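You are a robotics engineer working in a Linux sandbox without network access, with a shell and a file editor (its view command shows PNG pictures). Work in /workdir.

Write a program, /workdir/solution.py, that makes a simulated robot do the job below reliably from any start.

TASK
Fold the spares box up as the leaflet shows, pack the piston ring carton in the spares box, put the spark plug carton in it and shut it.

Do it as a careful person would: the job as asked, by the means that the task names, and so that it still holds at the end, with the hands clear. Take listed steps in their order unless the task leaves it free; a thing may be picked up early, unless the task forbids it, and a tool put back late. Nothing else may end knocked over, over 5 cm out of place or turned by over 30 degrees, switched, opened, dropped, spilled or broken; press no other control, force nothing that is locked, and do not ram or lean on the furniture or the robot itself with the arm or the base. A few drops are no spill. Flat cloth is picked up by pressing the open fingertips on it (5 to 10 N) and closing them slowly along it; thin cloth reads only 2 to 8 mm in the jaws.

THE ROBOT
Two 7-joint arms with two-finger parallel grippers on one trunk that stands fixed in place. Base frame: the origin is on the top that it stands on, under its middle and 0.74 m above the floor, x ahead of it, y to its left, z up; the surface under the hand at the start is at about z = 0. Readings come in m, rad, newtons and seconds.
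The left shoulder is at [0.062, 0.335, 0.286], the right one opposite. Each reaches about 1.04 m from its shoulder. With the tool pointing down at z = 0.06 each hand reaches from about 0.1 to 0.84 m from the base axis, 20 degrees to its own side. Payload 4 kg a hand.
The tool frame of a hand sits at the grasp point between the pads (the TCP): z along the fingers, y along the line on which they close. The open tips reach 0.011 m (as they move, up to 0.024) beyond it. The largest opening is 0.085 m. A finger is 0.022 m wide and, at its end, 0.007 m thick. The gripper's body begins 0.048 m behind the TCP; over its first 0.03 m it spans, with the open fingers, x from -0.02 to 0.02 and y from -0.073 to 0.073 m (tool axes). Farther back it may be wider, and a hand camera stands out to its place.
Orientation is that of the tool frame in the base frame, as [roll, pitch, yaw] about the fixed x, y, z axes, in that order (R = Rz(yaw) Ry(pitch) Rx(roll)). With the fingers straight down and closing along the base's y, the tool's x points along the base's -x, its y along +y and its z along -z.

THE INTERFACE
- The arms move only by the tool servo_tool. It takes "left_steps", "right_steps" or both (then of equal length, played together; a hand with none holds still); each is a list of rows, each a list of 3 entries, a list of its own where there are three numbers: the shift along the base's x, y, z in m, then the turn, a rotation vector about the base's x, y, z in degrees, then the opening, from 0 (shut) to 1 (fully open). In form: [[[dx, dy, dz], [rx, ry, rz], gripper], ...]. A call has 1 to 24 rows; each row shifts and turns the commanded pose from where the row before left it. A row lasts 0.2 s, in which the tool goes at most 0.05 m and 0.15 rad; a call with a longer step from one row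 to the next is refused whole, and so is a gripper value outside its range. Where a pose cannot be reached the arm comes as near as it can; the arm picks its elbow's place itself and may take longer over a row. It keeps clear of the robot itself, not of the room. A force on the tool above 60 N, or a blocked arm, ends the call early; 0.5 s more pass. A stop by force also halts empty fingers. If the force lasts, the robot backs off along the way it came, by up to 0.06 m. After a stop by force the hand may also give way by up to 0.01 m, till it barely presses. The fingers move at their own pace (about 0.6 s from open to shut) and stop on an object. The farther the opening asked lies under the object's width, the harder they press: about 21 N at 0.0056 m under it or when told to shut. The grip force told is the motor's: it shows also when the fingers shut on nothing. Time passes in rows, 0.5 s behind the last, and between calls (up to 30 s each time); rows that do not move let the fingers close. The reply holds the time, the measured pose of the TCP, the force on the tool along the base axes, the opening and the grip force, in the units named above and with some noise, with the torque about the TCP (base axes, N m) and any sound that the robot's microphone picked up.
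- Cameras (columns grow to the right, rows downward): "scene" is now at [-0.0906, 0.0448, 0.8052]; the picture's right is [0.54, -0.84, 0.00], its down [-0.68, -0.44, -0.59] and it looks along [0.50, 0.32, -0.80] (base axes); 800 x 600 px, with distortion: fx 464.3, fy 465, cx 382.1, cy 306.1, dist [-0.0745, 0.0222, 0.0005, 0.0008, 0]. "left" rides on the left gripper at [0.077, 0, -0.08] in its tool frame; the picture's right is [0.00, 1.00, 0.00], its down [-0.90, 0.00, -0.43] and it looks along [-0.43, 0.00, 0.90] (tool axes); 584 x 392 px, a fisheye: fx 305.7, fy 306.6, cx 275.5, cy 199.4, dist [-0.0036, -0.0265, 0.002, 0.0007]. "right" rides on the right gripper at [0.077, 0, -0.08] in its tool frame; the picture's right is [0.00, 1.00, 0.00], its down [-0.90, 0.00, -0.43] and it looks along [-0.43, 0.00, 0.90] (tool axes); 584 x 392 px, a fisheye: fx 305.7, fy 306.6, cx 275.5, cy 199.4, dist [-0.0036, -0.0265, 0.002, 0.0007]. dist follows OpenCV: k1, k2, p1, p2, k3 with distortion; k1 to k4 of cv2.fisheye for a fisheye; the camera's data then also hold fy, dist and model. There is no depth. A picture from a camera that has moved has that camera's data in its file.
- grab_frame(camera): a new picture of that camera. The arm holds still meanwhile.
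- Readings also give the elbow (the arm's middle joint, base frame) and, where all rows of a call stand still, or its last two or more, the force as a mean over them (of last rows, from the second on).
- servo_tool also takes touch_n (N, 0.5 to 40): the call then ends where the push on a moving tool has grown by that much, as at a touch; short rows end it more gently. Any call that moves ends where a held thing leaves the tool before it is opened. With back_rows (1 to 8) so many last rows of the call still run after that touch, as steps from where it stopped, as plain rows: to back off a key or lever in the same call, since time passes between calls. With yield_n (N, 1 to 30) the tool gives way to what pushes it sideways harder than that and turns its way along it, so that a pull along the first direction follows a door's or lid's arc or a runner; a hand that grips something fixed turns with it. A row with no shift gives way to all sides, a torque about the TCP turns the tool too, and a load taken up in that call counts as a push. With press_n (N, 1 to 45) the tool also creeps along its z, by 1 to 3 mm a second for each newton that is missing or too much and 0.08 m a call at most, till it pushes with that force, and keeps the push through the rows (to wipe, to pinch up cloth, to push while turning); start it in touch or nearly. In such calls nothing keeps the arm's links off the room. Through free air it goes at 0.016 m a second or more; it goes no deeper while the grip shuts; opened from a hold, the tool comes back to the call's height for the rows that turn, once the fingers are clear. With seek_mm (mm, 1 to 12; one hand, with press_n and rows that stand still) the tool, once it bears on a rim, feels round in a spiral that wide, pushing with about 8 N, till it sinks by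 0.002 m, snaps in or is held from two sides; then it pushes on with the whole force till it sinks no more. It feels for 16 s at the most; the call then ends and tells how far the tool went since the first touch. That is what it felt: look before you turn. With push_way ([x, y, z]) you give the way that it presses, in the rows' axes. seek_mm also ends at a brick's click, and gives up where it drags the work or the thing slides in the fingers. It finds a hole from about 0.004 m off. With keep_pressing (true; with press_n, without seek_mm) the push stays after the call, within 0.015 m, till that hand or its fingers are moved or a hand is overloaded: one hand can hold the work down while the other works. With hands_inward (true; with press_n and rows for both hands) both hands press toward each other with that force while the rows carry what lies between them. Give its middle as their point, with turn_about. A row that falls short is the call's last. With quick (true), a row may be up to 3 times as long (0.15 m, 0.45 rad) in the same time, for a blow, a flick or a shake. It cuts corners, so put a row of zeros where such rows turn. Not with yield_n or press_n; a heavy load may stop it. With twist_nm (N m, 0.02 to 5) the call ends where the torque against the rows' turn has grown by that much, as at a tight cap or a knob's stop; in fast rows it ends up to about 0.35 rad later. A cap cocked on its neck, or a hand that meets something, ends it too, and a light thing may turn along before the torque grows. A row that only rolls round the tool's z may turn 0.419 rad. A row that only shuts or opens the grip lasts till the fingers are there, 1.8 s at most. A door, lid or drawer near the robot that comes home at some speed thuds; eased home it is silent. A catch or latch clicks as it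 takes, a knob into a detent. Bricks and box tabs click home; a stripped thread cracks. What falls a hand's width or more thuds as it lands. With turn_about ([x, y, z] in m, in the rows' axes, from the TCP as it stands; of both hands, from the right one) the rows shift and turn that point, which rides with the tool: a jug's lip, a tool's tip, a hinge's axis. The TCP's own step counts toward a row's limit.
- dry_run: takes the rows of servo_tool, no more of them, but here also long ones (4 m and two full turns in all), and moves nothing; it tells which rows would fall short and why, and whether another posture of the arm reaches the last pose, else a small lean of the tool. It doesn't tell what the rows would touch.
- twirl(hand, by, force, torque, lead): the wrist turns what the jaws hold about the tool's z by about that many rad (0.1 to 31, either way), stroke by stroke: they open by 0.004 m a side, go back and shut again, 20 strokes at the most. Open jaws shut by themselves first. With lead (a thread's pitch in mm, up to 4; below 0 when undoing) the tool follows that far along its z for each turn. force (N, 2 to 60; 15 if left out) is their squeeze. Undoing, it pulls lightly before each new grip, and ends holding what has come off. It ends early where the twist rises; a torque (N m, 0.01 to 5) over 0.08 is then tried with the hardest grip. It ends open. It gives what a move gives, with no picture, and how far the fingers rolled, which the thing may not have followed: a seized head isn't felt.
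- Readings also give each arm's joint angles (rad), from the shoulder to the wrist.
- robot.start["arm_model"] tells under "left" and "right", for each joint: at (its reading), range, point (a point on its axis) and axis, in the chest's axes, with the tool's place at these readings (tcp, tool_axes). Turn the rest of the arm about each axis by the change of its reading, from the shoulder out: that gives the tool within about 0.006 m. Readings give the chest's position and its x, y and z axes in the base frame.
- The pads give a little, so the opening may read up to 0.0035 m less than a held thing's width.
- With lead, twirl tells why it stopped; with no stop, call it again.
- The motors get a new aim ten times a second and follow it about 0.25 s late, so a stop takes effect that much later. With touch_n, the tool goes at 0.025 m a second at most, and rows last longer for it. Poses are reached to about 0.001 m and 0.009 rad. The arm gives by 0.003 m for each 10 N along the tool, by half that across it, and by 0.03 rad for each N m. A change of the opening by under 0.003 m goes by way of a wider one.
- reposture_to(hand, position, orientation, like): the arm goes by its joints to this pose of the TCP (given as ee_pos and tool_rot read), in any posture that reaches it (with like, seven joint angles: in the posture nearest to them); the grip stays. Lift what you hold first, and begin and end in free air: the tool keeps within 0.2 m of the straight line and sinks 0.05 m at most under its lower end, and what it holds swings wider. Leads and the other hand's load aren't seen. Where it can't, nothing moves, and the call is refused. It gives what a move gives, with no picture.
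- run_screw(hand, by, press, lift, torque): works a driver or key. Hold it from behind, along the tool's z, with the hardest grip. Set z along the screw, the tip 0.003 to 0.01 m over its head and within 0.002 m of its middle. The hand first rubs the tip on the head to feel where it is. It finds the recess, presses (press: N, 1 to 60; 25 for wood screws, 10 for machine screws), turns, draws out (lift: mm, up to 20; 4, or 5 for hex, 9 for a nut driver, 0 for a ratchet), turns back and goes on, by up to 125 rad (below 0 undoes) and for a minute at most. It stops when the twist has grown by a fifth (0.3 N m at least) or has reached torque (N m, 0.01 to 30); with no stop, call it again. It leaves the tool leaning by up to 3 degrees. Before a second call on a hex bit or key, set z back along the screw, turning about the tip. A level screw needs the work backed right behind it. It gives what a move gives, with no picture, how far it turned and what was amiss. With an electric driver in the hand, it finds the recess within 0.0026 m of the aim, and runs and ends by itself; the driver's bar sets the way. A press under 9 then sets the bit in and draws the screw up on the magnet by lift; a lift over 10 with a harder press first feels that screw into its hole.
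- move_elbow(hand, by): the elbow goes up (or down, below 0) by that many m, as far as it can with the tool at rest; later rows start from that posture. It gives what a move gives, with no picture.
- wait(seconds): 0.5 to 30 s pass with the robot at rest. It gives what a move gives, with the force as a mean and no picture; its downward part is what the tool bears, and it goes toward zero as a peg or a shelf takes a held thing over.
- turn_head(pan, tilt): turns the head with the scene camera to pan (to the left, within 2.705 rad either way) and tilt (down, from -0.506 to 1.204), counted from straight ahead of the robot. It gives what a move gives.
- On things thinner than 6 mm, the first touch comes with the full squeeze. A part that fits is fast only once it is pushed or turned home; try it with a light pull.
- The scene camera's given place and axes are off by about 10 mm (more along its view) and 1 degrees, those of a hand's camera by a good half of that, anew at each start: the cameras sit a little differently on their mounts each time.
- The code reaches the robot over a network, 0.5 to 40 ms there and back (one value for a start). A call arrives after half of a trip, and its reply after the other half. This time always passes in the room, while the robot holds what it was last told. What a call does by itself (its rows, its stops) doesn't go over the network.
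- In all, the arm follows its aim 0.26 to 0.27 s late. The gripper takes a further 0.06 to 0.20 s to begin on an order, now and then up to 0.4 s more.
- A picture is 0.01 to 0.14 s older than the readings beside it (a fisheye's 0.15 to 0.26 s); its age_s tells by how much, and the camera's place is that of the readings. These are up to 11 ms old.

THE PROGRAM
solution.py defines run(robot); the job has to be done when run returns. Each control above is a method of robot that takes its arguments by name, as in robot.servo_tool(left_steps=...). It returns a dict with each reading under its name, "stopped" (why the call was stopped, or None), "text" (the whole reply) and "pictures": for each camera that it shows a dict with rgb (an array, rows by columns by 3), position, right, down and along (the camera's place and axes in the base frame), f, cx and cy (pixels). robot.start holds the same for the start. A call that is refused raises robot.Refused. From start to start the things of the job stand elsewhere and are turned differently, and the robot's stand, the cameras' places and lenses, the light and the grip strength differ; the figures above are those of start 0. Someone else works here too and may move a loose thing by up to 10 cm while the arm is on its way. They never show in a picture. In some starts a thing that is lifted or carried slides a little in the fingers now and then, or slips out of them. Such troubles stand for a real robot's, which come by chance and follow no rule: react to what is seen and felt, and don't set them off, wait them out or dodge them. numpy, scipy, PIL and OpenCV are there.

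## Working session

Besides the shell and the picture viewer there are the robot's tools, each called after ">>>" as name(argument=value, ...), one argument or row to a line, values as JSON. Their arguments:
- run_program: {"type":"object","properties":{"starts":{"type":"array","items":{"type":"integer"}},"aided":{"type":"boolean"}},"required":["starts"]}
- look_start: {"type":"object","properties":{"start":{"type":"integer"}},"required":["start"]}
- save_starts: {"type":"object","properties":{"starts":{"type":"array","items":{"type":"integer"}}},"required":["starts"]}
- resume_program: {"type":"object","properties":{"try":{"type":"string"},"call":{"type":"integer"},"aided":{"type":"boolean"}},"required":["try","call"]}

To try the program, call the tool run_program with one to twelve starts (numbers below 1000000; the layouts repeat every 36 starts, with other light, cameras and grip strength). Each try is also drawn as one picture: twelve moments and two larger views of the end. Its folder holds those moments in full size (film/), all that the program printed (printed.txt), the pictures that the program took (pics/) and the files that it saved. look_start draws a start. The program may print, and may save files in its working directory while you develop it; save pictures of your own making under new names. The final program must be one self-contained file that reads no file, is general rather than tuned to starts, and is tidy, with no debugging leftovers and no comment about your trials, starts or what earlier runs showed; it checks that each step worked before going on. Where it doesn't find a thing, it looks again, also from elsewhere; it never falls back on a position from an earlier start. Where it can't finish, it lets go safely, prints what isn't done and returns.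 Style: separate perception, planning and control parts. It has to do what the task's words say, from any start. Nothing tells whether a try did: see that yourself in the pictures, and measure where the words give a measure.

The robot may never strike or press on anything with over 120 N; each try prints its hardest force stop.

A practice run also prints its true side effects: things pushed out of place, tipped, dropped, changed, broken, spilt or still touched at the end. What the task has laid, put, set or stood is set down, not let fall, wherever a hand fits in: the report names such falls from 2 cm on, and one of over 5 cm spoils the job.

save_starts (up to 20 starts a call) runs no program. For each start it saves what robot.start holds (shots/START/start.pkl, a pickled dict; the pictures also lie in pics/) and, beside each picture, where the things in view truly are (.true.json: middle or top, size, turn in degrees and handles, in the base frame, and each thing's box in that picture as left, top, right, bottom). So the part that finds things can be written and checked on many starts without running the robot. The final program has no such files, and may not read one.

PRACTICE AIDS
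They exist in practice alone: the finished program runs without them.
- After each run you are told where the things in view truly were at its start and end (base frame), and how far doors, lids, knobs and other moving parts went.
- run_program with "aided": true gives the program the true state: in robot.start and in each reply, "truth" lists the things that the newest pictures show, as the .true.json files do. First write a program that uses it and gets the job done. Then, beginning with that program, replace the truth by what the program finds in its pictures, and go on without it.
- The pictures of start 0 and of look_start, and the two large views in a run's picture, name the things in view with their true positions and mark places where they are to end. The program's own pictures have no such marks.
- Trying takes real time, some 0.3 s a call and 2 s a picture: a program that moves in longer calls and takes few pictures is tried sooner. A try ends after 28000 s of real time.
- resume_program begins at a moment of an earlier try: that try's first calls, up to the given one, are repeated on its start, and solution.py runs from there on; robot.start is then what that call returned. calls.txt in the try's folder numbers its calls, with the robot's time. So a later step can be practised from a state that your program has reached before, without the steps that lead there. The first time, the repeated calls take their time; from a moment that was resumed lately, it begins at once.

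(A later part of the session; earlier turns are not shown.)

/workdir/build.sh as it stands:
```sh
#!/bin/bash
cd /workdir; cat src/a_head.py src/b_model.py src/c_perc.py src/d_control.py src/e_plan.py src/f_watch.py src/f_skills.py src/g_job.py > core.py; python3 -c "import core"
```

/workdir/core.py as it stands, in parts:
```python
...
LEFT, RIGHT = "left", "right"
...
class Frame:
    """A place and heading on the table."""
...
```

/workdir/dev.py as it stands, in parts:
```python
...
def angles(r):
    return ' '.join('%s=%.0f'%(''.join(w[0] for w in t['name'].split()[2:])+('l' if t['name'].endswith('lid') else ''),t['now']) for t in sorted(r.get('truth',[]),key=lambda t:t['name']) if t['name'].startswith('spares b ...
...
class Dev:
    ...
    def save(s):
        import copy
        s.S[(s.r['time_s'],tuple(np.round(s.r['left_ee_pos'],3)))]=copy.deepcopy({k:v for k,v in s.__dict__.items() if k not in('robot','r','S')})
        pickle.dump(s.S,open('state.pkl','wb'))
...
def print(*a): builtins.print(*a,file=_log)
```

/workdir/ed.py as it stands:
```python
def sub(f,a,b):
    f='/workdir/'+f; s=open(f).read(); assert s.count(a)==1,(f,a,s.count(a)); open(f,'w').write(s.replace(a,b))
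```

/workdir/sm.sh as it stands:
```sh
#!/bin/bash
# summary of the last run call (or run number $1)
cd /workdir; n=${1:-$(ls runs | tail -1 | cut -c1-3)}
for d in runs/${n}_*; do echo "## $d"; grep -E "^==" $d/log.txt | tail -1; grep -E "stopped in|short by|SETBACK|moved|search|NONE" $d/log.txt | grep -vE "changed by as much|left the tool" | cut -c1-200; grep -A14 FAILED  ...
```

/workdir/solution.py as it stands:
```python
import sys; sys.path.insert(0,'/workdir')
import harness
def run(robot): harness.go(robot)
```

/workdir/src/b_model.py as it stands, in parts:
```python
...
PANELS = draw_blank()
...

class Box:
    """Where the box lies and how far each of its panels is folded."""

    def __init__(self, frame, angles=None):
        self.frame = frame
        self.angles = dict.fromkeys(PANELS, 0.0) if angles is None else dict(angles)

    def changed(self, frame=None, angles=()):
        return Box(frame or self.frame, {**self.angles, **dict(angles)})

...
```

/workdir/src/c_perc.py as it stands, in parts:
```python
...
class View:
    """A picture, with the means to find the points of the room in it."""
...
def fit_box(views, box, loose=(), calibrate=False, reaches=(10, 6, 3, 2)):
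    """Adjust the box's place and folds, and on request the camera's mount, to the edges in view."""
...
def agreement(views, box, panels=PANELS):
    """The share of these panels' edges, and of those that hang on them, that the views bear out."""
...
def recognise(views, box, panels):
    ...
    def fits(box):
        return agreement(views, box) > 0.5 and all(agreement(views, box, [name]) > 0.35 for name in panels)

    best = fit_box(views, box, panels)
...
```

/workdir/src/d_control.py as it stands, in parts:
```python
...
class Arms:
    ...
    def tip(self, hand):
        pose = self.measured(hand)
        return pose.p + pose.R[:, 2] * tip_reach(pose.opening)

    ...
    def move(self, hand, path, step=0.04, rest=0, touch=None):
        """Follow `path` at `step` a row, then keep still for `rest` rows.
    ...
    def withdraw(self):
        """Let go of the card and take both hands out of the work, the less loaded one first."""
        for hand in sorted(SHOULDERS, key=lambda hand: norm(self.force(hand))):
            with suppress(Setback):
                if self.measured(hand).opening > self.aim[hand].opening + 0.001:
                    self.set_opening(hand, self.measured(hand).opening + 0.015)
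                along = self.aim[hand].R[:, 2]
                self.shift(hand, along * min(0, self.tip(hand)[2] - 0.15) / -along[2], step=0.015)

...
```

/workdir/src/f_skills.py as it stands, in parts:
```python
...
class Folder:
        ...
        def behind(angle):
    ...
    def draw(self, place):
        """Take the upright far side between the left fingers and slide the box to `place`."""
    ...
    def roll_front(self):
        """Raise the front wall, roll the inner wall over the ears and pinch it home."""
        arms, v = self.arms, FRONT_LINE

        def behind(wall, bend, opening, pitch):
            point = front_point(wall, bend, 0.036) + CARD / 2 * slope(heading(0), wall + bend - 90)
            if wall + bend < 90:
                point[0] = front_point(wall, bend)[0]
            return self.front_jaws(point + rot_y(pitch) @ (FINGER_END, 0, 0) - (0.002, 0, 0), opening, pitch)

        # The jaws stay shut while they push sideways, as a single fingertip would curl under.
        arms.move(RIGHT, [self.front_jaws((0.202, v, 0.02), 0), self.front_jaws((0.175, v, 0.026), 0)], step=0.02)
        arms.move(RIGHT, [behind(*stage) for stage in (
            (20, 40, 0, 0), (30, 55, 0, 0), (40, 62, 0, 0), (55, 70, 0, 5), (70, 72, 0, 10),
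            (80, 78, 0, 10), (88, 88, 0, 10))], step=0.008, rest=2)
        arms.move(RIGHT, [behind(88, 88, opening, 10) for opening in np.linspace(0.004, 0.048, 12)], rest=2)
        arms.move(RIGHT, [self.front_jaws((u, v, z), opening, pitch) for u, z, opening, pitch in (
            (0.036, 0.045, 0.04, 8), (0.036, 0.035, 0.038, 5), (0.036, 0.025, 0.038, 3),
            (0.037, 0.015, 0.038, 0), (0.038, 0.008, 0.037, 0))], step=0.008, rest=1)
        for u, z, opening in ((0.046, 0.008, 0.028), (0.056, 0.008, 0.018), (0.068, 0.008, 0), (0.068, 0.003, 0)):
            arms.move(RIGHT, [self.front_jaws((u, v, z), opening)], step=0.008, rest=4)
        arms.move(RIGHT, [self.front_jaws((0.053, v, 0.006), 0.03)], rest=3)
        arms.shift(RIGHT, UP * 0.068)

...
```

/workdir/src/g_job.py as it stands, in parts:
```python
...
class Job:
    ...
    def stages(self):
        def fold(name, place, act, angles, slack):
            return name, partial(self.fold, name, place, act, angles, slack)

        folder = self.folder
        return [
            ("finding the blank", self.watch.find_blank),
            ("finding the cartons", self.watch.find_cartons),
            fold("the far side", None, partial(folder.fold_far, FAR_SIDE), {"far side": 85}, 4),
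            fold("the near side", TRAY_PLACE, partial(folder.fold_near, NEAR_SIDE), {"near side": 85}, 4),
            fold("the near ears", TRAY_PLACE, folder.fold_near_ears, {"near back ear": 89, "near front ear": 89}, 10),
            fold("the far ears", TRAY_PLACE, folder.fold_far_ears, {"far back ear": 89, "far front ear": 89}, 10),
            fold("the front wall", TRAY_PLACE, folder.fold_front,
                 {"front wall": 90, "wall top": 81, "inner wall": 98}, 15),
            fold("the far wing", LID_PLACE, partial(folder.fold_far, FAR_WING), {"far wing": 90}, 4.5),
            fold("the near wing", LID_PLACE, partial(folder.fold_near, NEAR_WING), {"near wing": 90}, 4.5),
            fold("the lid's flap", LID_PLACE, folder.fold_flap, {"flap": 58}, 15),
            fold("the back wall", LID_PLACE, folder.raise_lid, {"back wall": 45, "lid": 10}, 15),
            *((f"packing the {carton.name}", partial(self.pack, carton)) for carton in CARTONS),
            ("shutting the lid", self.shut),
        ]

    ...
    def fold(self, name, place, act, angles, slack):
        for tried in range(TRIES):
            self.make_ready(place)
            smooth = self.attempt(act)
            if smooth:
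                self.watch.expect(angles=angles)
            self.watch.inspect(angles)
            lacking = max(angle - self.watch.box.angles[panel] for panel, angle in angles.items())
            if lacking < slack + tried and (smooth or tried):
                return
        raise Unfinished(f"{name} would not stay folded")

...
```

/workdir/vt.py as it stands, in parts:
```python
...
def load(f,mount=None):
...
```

```bash
cd /workdir && ./sm.sh; grep -hE "SEE|FIT|CARTON" runs/047_start9/log.txt | cut -c1-130; grep -A60 "== the far ears" runs/047_start3/log.txt | cut -c1-170 | head -50
```

```text
## runs/047_start21
== the front wall 652s fw=90 wt=82 iw=97 fs=89 ffe=90 fbe=88 ns=90 nfe=90 nbe=87
  SEE 1 searchsearch err(-0.3,-0.5,0.4d) ag0.89 fw=88/90(0.90) wt=16/81(0.97) iw=3/98(0.93)
  SEE 1 searchsearch err(-0.6,-0.7,0.3d) ag0.91 fw=88/90(0.92) wt=15/81(0.97) iw=3/98(0.93)
  SEE 1 searchsearch err(-0.5,-0.7,0.4d) ag0.90 fw=88/90(0.90) wt=16/82(0.97) iw=2/98(0.93)
  SEE 1 searchsearch err(-0.1,-0.6,0.3d) ag0.91 fw=88/90(0.90) wt=16/82(0.97) iw=2/97(0.93)
FAILED the front wall Traceback (most recent call last):
    raise Unfinished(f"{name} would not stay folded")
core.Unfinished: the front wall would not stay folded
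## runs/047_start22
== the front wall 669s fw=13 wt=92 iw=5 fs=87 ffe=88 fbe=89 ns=75 nfe=90 nbe=70
  SETBACK the tabs did not click home
169 352s withdraw/shift r(67,37,136) box(1,-1,-1d) right hand out of reach, approached as far as the arm can: row 5 (row 5: joint 4 at its end (1 is at the shoulder); short by 0.015 m and 0.0 rad)
  SETBACK the right hand was stopped or fell short
  SEE 1 searchsearch err(-0.7,0.2,0.5d) ag0.93 fw=42/42(0.91) wt=60/60(0.91) iw=-2/1(0.91)
  SETBACK the tabs did not click home
  SETBACK the tabs did not click home
  SEE 1 search err(-0.3,0.2,0.7d) ag0.79 fw=38/36(0.87) wt=68/92(0.96) iw=8/6(0.92)
  SETBACK the tabs did not click home
FAILED the front wall Traceback (most recent call last):
    raise Unfinished(f"{name} would not stay folded")
core.Unfinished: the front wall would not stay folded
## runs/047_start3
== the front wall 714s fw=36 wt=64 fs=81 ffe=90 fbe=92 ns=78 nfe=86 nbe=85
  SETBACK the tabs did not click home
  SEE 1 searchsearch err(-0.4,-1.4,0.1d) ag0.91 fw=43/42(0.92) wt=49/57(0.94) iw=6/1(0.94)
  SETBACK the tabs did not click home
  SETBACK the tabs did not click home
  SETBACK the tabs did not click home
280 594s withdraw/shift r(66,36,139) right hand out of reach, approached as far as the arm can: row 6 (row 6: joint 4 at its end (1 is at the shoulder); short by 0.013 m and 0.0 rad)
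  SETBACK the right hand was stopped or fell short
FAILED the front wall Traceback (most recent call last):
    raise Unfinished(f"{name} would not stay folded")
core.Unfinished: the front wall would not stay folded
## runs/047_start30
== the front wall 752s fw=41 wt=66 fs=82 ffe=90 fbe=88 ns=86 nfe=89 nbe=87
  SETBACK the tabs did not click home
186 385s withdraw/shift r(66,35,137) box(1,-3,-2d) right hand out of reach, approached as far as the arm can: row 6 (row 6: joint 4 at its end (1 is at the shoulder); short by 0.013 m and 0.0 rad)
  SETBACK the right hand was stopped or fell short
  SEE 1 searchsearch err(-0.1,0.6,0.1d) ag0.85 fw=34/37(0.62) wt=53/62(0.61) iw=13/1(0.61)
  SETBACK the tabs did not click home
  SETBACK the tabs did not click home
  SETBACK the tabs did not click home
  SEE 1 searchsearch err(0.3,0.6,-0.1d) ag0.87 fw=38/41(0.58) wt=68/66(0.59) iw=-2/1(0.59)
FAILED the front wall Traceback (most recent call last):
    raise Unfinished(f"{name} would not stay folded")
core.Unfinished: the front wall would not stay folded
## runs/047_start31
== the front wall 656s fw=90 wt=82 iw=97 fs=89 ffe=90 fbe=88 ns=89 nfe=90 nbe=86
  SEE 1 searchsearch err(-0.5,-0.9,0.0d) ag0.88 fw=88/90(0.92) wt=13/81(0.97) iw=2/98(0.93)
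  SEE 1 searchsearch err(-0.7,-0.8,0.1d) ag0.90 fw=88/90(0.90) wt=13/81(0.97) iw=2/98(0.93)
  SEE 1 searchsearch err(-0.3,-1.1,0.1d) ag0.89 fw=88/90(0.90) wt=14/82(0.97) iw=2/97(0.93)
  SEE 1 searchsearch err(-0.3,-1.1,0.0d) ag0.89 fw=88/90(0.92) wt=14/82(0.97) iw=2/97(0.93)
FAILED the front wall Traceback (most recent call last):
    raise Unfinished(f"{name} would not stay folded")
core.Unfinished: the front wall would not stay folded
## runs/047_start9
== the front wall 624s fw=90 wt=82 iw=97 fs=90 ffe=90 fbe=92 ns=90 nfe=90 nbe=87
  SEE 1 searchsearch err(0.7,-0.6,-0.1d) ag0.92 fw=87/90(0.84) wt=30/81(0.93) iw=99/98(0.93)
  SEE 1 searchsearch err(0.6,-0.3,-0.1d) ag0.95 fw=86/90(0.95) wt=35/82(0.97) iw=110/98(0.94)
  SEE 1 searchsearch err(0.9,-0.5,-0.1d) ag0.95 fw=92/90(0.96) wt=-10/82(0.96) iw=100/97(0.94)
  SEE 1 searchsearch err(1.0,-0.5,-0.1d) ag0.94 fw=86/90(0.94) wt=36/82(0.97) iw=111/97(0.94)
FAILED the front wall Traceback (most recent call last):
    raise Unfinished(f"{name} would not stay folded")
core.Unfinished: the front wall would not stay folded
  FIT measure_blank err(1.1,-0.7,-0.0d) ag0.98/90 ag0.98/124 ag0.97/94
  CARTON spark  0.24 off 2 0d
  SEE 1  err(1.1,-0.8,-0.0d) ag0.97
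  FIT confirm err(1.4,-0.8,0.2d) ag0.99/82
  SEE 1  err(0.7,-1.0,-0.1d) ag0.86 fs=86/87(0.53)
  FIT confirm err(1.1,-0.8,-0.2d) ag0.83/56
  SEE 1  err(0.9,-0.1,-0.2d) ag0.90
  FIT confirm err(2.8,-2.3,-0.0d) ag0.56/76
  SEE 1  err(1.1,0.2,-0.3d) ag0.78 ns=86/86(0.40)
  FIT confirm err(-2.0,-1.9,-0.2d) ag0.47/78
  SEE 1  err(1.4,-0.1,-0.4d) ag0.86 nbe=89/89(0.84) nfe=88/90(0.86)
  FIT confirm err(2.7,-1.1,-0.9d) ag0.64/76
  SEE 1  err(1.5,-0.1,-0.4d) ag0.93 fbe=92/92(0.75) ffe=86/88(0.75)
  FIT confirm err(1.4,1.2,-0.4d) ag0.78/49
  SEE 1 searchsearch err(0.7,-0.6,-0.1d) ag0.92 fw=87/90(0.84) wt=30/81(0.93) iw=99/98(0.93)
  FIT confirm err(1.4,1.0,-0.1d) ag0.75/52
  SEE 1 searchsearch err(0.6,-0.3,-0.1d) ag0.95 fw=86/90(0.95) wt=35/82(0.97) iw=110/98(0.94)
  FIT confirm err(1.5,1.0,-0.2d) ag0.71/51
  SEE 1 searchsearch err(0.9,-0.5,-0.1d) ag0.95 fw=92/90(0.96) wt=-10/82(0.96) iw=100/97(0.94)
  FIT confirm err(1.3,0.8,-0.2d) ag0.74/50
  SEE 1 searchsearch err(1.0,-0.5,-0.1d) ag0.94 fw=86/90(0.94) wt=36/82(0.97) iw=111/97(0.94)
== the far ears 379s fs=87 ffe=89 fbe=92 ns=86 nfe=88 nbe=91
146 321s fly/fly l(-39,-18,75) 
147 324s hold_down/lower l(-39,-18,17) 
148 326s press/shift l(-39,-18,4.8) F(-1,-1,12) 
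149 327s press/shift l(-39,-18,4.5) F(-2,-3,26) nbe=89 
150 328s press/shift l(-39,-18,4.6) F(-1,-1,20) 
151 330s fly/fly r(200,-17,50) 
152 0s fold_front/confirm v152_left.pkl
  FIT confirm err(0.7,-0.3,-0.3d) ag0.86/41
153 332s curl_front/meet_edge r(196,-17,6.2) 
154 333s curl_front/meet_edge r(196,-18,-0.1) 
155 335s meet_edge/shift r(190,-17,0.1) F(5,2,2) 
156 336s meet_edge/shift r(190,-17,0.1) F(8,0,2) 
157 337s meet_edge/shift r(189,-18,0.1) F(9,2,1) 
158 340s fold_front/curl_front r(169,-18,55) F(5,-1,1) fw=13 wt=24 iw=14 
159 342s fold_front/curl_front r(204,-17,11) fw=0 wt=6 iw=-0 
160 342s curl_front/meet_edge r(196,-18,5.6) 
161 344s curl_front/meet_edge r(196,-17,0.2) 
162 345s meet_edge/shift r(189,-17,0.0) F(5,-0,2) 
163 346s meet_edge/shift r(189,-17,0.1) F(7,1,2) 
164 350s fold_front/curl_front r(117,-17,80) F(3,-1,1) fw=38 wt=50 iw=13 
165 353s fold_front/curl_front r(205,-18,29) fw=14 wt=22 iw=1 
166 356s fold_front/roll_front r(178,-18,26) F(2,0,2) 
167 362s fold_front/roll_front r(40,-17,62) F(3,1,3) fw=91 wt=68 iw=12 nfe=94 
168 362s fold_front/roll_front r(40,-17,62) F(3,-0,3) box(-0,2,0d) 
169 366s fold_front/roll_front r(63,-18,59) F(1,0,5) w49 fw=50 wt=91 iw=8 nfe=88 
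170 368s fold_front/roll_front r(57,-13,20) F(1,5,11) w46 box(-0,2,0d) fw=60 wt=101 fs=89 ffe=125 ns=89 nfe=125 
171 370s fold_front/roll_front r(57,-13,20) F(-2,7,10) w46 box(-0,2,0d) ffe=122 nfe=122 
172 371s fold_front/roll_front r(60,-13,21) F(-4,6,11) w45 fw=57 iw=10 ffe=102 nfe=103 
173 373s fold_front/roll_front r(62,-13,21) F(-5,5,10) w45 fw=54 ffe=92 nfe=94 
174 374s fold_front/roll_front r(63,-12,19) F(-4,4,15) w46 
175 376s fold_front/roll_front r(63,-12,19) F(-4,6,12) w46 
176 377s roll_front/shift r(67,-18,74) w31 fw=46 wt=57 iw=2 fs=87 ffe=89 ns=86 nfe=88 stopped in row 2 (right hand): the held thing left the tool; the commanded pose is n
177 378s fold_front/click_tabs r(67,-18,62) 
178 380s fold_front/click_tabs r(66,-18,48) fw=42 
179 381s click_tabs/shift r(67,-18,77) 
180 382s fold_front/click_tabs r(67,-47,62) 
181 384s fold_front/click_tabs r(66,-45,51) F(0,1,4) ns=90 nfe=87 
182 385s click_tabs/shift r(66,-47,77) F(-0,-1,-2) ns=86 
183 387s fold_front/click_tabs r(67,45,62) 
184 389s fold_front/click_tabs r(65,47,51) F(-0,-2,4) 
185 390s click_tabs/shift r(67,46,76) F(-1,0,-2) 
  SETBACK the tabs did not click home
186 392s withdraw/shift r(67,35,151) 
187 395s withdraw/shift l(-70,-14,150) 
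188 398s fly/fly r(346,-127,151) 
189 402s fly/fly l(2.3,-19,193) 
190 0s inspect v190_left.pkl
  SEE 1 searchsearch err(-0.4,-1.4,0.1d) ag0.91 fw=43/42(0.92) wt=49/57(0.94) iw=6/1(0.94)
191 414s fly/fly l(-39,-17,79) 
```

```bash
cd /workdir && grep -A12 "roll_front/curl_front" runs/045_start22/log.txt | tail -14 | cut -c1-170; for s in 9 21 31 22 30; do echo $s; grep "fold_front/roll_front" runs/047_start$s/log.txt | head -5 | cut -c1-150; done; git -C /workdir log 2>/dev/null | head -3; grep -n "behind" -A8 runs/045_start22/solution.py | head -5; grep -hE "SEE" runs/047_start{21,22,3,30,31}/log.txt | grep -v "fw=" | grep "=" | cut -c1-130
```

```text
143 293s roll_front/curl_front r(117,-17,80) F(3,0,1) fw=44 wt=39 iw=12 
144 296s roll_front/curl_front r(204,-19,30) fw=18 wt=17 iw=1 
145 300s roll_front/fly r(204,-19,21) 
146 305s roll_front r(62,-16,61) F(1,3,4) w50 fw=91 wt=50 iw=11 ffe=92 nfe=92 
147 306s roll_front r(62,-17,61) F(0,2,5) w50 
148 309s roll_front r(60,-13,19) F(4,1,13) w42 wt=94 iw=9 fs=90 ns=90 
149 311s roll_front r(61,-13,18) F(1,3,10) w41 fw=89 wt=96 
150 312s roll_front r(63,-15,17) F(-3,4,8) w39 ffe=91 nfe=91 
151 314s roll_front r(63,-15,17) F(-4,2,9) w39 wt=98 iw=10 
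152 315s roll_front r(64,-15,14) F(-3,2,10) w40 fw=88 iw=14 
153 316s roll_front r(64,-15,14) F(-4,2,8) w40 
154 317s roll_front/shift r(76,-13,48) F(9,-1,19) w35 fw=55 wt=112 iw=-3 ffe=89 nfe=88 stopped in row 2 (right hand): the held thing left the tool; the commanded pose is 
155 319s fly/fly r(58,-24,57) F(1,0,3) box(-3,-1,-1d) fw=80 wt=90 iw=4 fs=87 ffe=98 ns=87 nfe=98 
156 320s roll_front/click_tabs r(60,-22,55) F(0,-3,7) box(-3,-1,-1d) fw=76 wt=97 fs=90 ffe=94 ns=90 nfe=94 
9
152 314s fold_front/roll_front r(175,-18,27) box(-2,1,0d) 
153 319s fold_front/roll_front r(38,-15,63) F(3,-1,3) box(-2,1,0d) fw=91 wt=66 iw=12 ffe=93 nfe=93 
154 320s fold_front/roll_front r(38,-15,63) F(3,-0,3) box(-2,1,0d) 
155 323s fold_front/roll_front r(59,-16,59) F(-1,0,3) w49 box(-2,1,0d) fw=88 wt=73 iw=9 ffe=90 nfe=90 
156 326s fold_front/roll_front r(54,-17,10) F(-2,-0,2) w38 box(-2,1,0d) wt=97 iw=50 fs=90 ns=90 
21
168 348s fold_front/roll_front r(177,-18,28) F(2,-0,1) 
169 354s fold_front/roll_front r(40,-18,64) F(3,1,3) fw=91 wt=65 iw=11 ffe=96 nfe=96 
170 354s fold_front/roll_front r(40,-19,64) F(3,1,3) 
171 358s fold_front/roll_front r(61,-19,58) F(-1,-0,3) w49 fw=87 wt=74 ffe=92 nfe=90 
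172 360s fold_front/roll_front r(56,-19,11) F(-2,1,3) w39 fw=89 wt=97 iw=50 fs=90 ffe=90 ns=90 
31
151 319s fold_front/roll_front r(177,-17,28) wt=27 
152 324s fold_front/roll_front r(40,-17,64) F(3,0,5) fw=91 wt=65 iw=11 ffe=94 nfe=94 
153 325s fold_front/roll_front r(40,-17,63) F(3,0,3) 
154 328s fold_front/roll_front r(61,-17,58) F(-1,-1,3) w48 fw=81 wt=80 ffe=90 nfe=88 
155 331s fold_front/roll_front r(56,-16,9.7) F(-1,1,3) w38 fw=89 wt=97 iw=50 fs=91 ns=90 nfe=90 
22
149 315s fold_front/roll_front r(176,-19,26) F(2,-1,2) wt=17 
150 320s fold_front/roll_front r(39,-17,63) F(2,-0,4) fw=91 wt=68 iw=12 ffe=93 nfe=93 
151 321s fold_front/roll_front r(38,-17,62) F(3,0,3) 
152 324s fold_front/roll_front r(60,-18,59) F(1,-1,4) w48 fw=45 wt=97 iw=8 ffe=89 nfe=90 
153 327s fold_front/roll_front r(59,-13,18) F(4,3,8) w43 fw=56 wt=104 fs=88 ffe=129 nfe=129 
30
166 346s fold_front/roll_front r(177,-19,26) F(2,0,1) wt=30 
167 352s fold_front/roll_front r(39,-18,62) F(1,-1,4) fw=91 wt=68 iw=11 ffe=95 nfe=94 
168 352s fold_front/roll_front r(39,-18,62) F(3,-1,4) 
169 356s fold_front/roll_front r(62,-18,58) F(1,-1,4) w48 fw=43 wt=96 iw=8 ffe=87 nfe=88 
170 359s fold_front/roll_front r(60,-13,19) F(2,-2,4) w43 fw=53 wt=105 fs=88 ffe=119 ns=88 nfe=119 stopped in row 10 (right hand): the held thing left
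  SEE 1  err(0.0,-0.6,0.3d) ag0.90 fs=83/85(0.71)
  SEE 1  err(-0.1,-0.7,-0.3d) ag0.76 ns=86/87(0.43)
  SEE 1  err(-0.2,-0.2,-0.2d) ag0.84 nbe=87/87(0.81) nfe=86/87(0.79)
  SEE 1  err(-0.3,-0.4,-0.1d) ag0.90 fbe=88/88(0.75) ffe=87/89(0.62)
  SEE 1  err(-0.8,0.4,0.1d) ag0.89 fs=85/87(0.77)
  SEE 1  err(-0.4,0.2,0.4d) ag0.79 ns=85/86(0.42)
  SEE 1  err(-0.7,0.5,0.4d) ag0.88 nbe=90/90(0.82) nfe=88/90(0.85)
  SEE 1  err(-0.4,0.5,0.5d) ag0.94 fbe=89/89(0.75) ffe=88/89(0.85)
  SEE 1  err(-0.6,-1.2,-0.4d) ag0.89 fs=85/87(0.66)
  SEE 1  err(-0.2,-1.1,-0.3d) ag0.74 ns=84/85(0.39)
  SEE 1  err(-0.1,-0.9,-0.3d) ag0.83 nbe=91/91(0.80) nfe=88/88(0.84)
  SEE 1  err(-0.7,-1.3,-0.2d) ag0.93 fbe=93/92(0.86) ffe=88/89(0.86)
  SEE 1  err(0.1,0.7,-0.1d) ag0.89 fs=84/85(0.57)
  SEE 1  err(0.2,0.5,-0.2d) ag0.74 ns=85/86(0.42)
  SEE 1  err(0.5,0.6,0.0d) ag0.82 nbe=91/91(0.86) nfe=87/89(0.85)
  SEE 1  err(0.4,0.5,0.0d) ag0.90 fbe=89/88(0.75) ffe=88/89(0.72)
  SEE 1  err(-0.1,-1.0,0.3d) ag0.82 fs=85/86(0.54)
  SEE 1  err(-0.3,-0.9,0.2d) ag0.78 ns=85/85(0.45)
  SEE 1  err(-0.0,-0.8,-0.0d) ag0.86 nbe=90/91(0.72) nfe=88/89(0.83)
  SEE 1  err(-0.4,-0.5,0.1d) ag0.92 fbe=89/89(0.75) ffe=89/90(0.73)
```

```bash
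cd /workdir && python3 - <<'E'
from ed import sub
f='src/f_skills.py'
sub(f,'''            (20, 40, 0, 0), (30, 55, 0, 0), (40, 62, 0, 0), (55, 70, 0, 5), (70, 72, 0, 10),
            (80, 78, 0, 10), (88, 88, 0, 10))], step=0.008, rest=2)
        arms.move(RIGHT, [behind(88, 88, opening, 10) for opening in np.linspace(0.004, 0.048, 12)], rest=2)
''','''            (20, 40, 0, 0), (30, 55, 0, 0), (40, 62, 0, 0), (55, 70, 0, 5), (70, 72, 0, 8),
            (80, 78, 0, 5), (88, 84, 0, 0))], step=0.008, rest=1)
        arms.move(RIGHT, [behind(88, 84, opening, 0) for opening in np.linspace(0.004, 0.048, 12)]
                  + [behind(88, 88, 0.048, 10)], rest=2)
''')
sub('src/b_model.py','''class Box:
''','''def leading_panels(names):
    """Those of the panels that do not hang on another one of them."""
    return [name for name in names if PANELS[name].parent not in names]


class Box:
''')
sub('src/c_perc.py','''        return agreement(views, box) > 0.5 and all(agreement(views, box, [name]) > 0.35 for name in panels)
''','''        return (agreement(views, box) > 0.5
                and all(agreement(views, box, [name]) > 0.35 for name in leading_panels(panels)))
''')
f='src/g_job.py'
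sub(f,'''max(angle - self.watch.box.angles[panel] for panel, angle in angles.items())''','''max(angles[panel] - self.watch.box.angles[panel] for panel in leading_panels(angles))''')
sub(f,'''FAR_SIDE), {"far side": 85}, 4),''','''FAR_SIDE),
                 {"far side": 85, "far back ear": -10, "far front ear": -10}, 4),''')
sub(f,'''NEAR_SIDE), {"near side": 85}, 4),''','''NEAR_SIDE),
                 {"near side": 85, "near back ear": -10, "near front ear": -10}, 4),''')
sub('src/d_control.py','self.tip(hand)[2] - 0.15)','self.tip(hand)[2] - 0.12)')
E
./build.sh; cat >> vt.py <<'E'
def load2(f):
    d=pickle.load(open(f,'rb')); d['view']=View(d['pic'],d['mount'],d['spheres']); o,y,a=d['truth']; d['box']=Box(Frame(o,y),a); o,y,a=d['belief']; d['bel']=Box(Frame(o,y),a); return d
def pics(pat,stack,stage=None):
    for f in sorted(glob.glob(f'runs/{pat}/v*_left.pkl')):
        d=load2(f)
        if stack in d['stack'] and (stage is None or stage in d['stage']): d['f']=f; yield d
E
python3 - <<'E'
from vt import *
for side in('far','near'):
  L=[side+' side',side+' back ear',side+' front ear']; last=None
  for d in pics('047_*','inspect',side+' side'):
    if d['box'].angles[L[0]]<50 or d['f'][:16]==last: continue
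    last=d['f'][:16]
    b=fit_box([d['view']],d['bel'].changed(angles=dict(zip(L,(85,-10,-10)))),L); print(d['f'][9:],[f"{b.angles[k]:.0f}/{d['box'].angles[k]:.0f}" for k in L],'%.2f %.2f'%(agreement([d['view']],b),agreement([d['view']],b,L[:1])))
draw(d['view'],b,2).save('v/m.png')
E
```

```text
start21/v068_left.pkl ['83/85', '-7/-7', '-7/-7'] 0.93 0.90
start22/v054_left.pkl ['85/87', '-12/-13', '-13/-13'] 0.91 0.83
start3/v068_left.pkl ['85/87', '-13/-13', '-12/-12'] 0.95 0.90
start30/v069_left.pkl ['84/85', '-9/-9', '-9/-9'] 0.96 0.92
start31/v054_left.pkl ['85/86', '-12/-11', '-11/-11'] 0.88 0.80
start9/v054_left.pkl ['86/87', '-14/-13', '-13/-13'] 0.95 0.89
start21/v096_left.pkl ['86/87', '-13/-13', '-13/-13'] 0.83 0.75
start22/v081_left.pkl ['85/86', '-12/-12', '-12/-12'] 0.86 0.76
start3/v097_left.pkl ['84/85', '-10/-9', '-10/-9'] 0.88 0.92
start30/v097_left.pkl ['85/86', '-10/-10', '-10/-10'] 0.82 0.79
start31/v083_left.pkl ['85/85', '-10/-9', '-10/-9'] 0.85 0.75
start9/v082_left.pkl ['86/86', '-13/-12', '-13/-12'] 0.87 0.82
```

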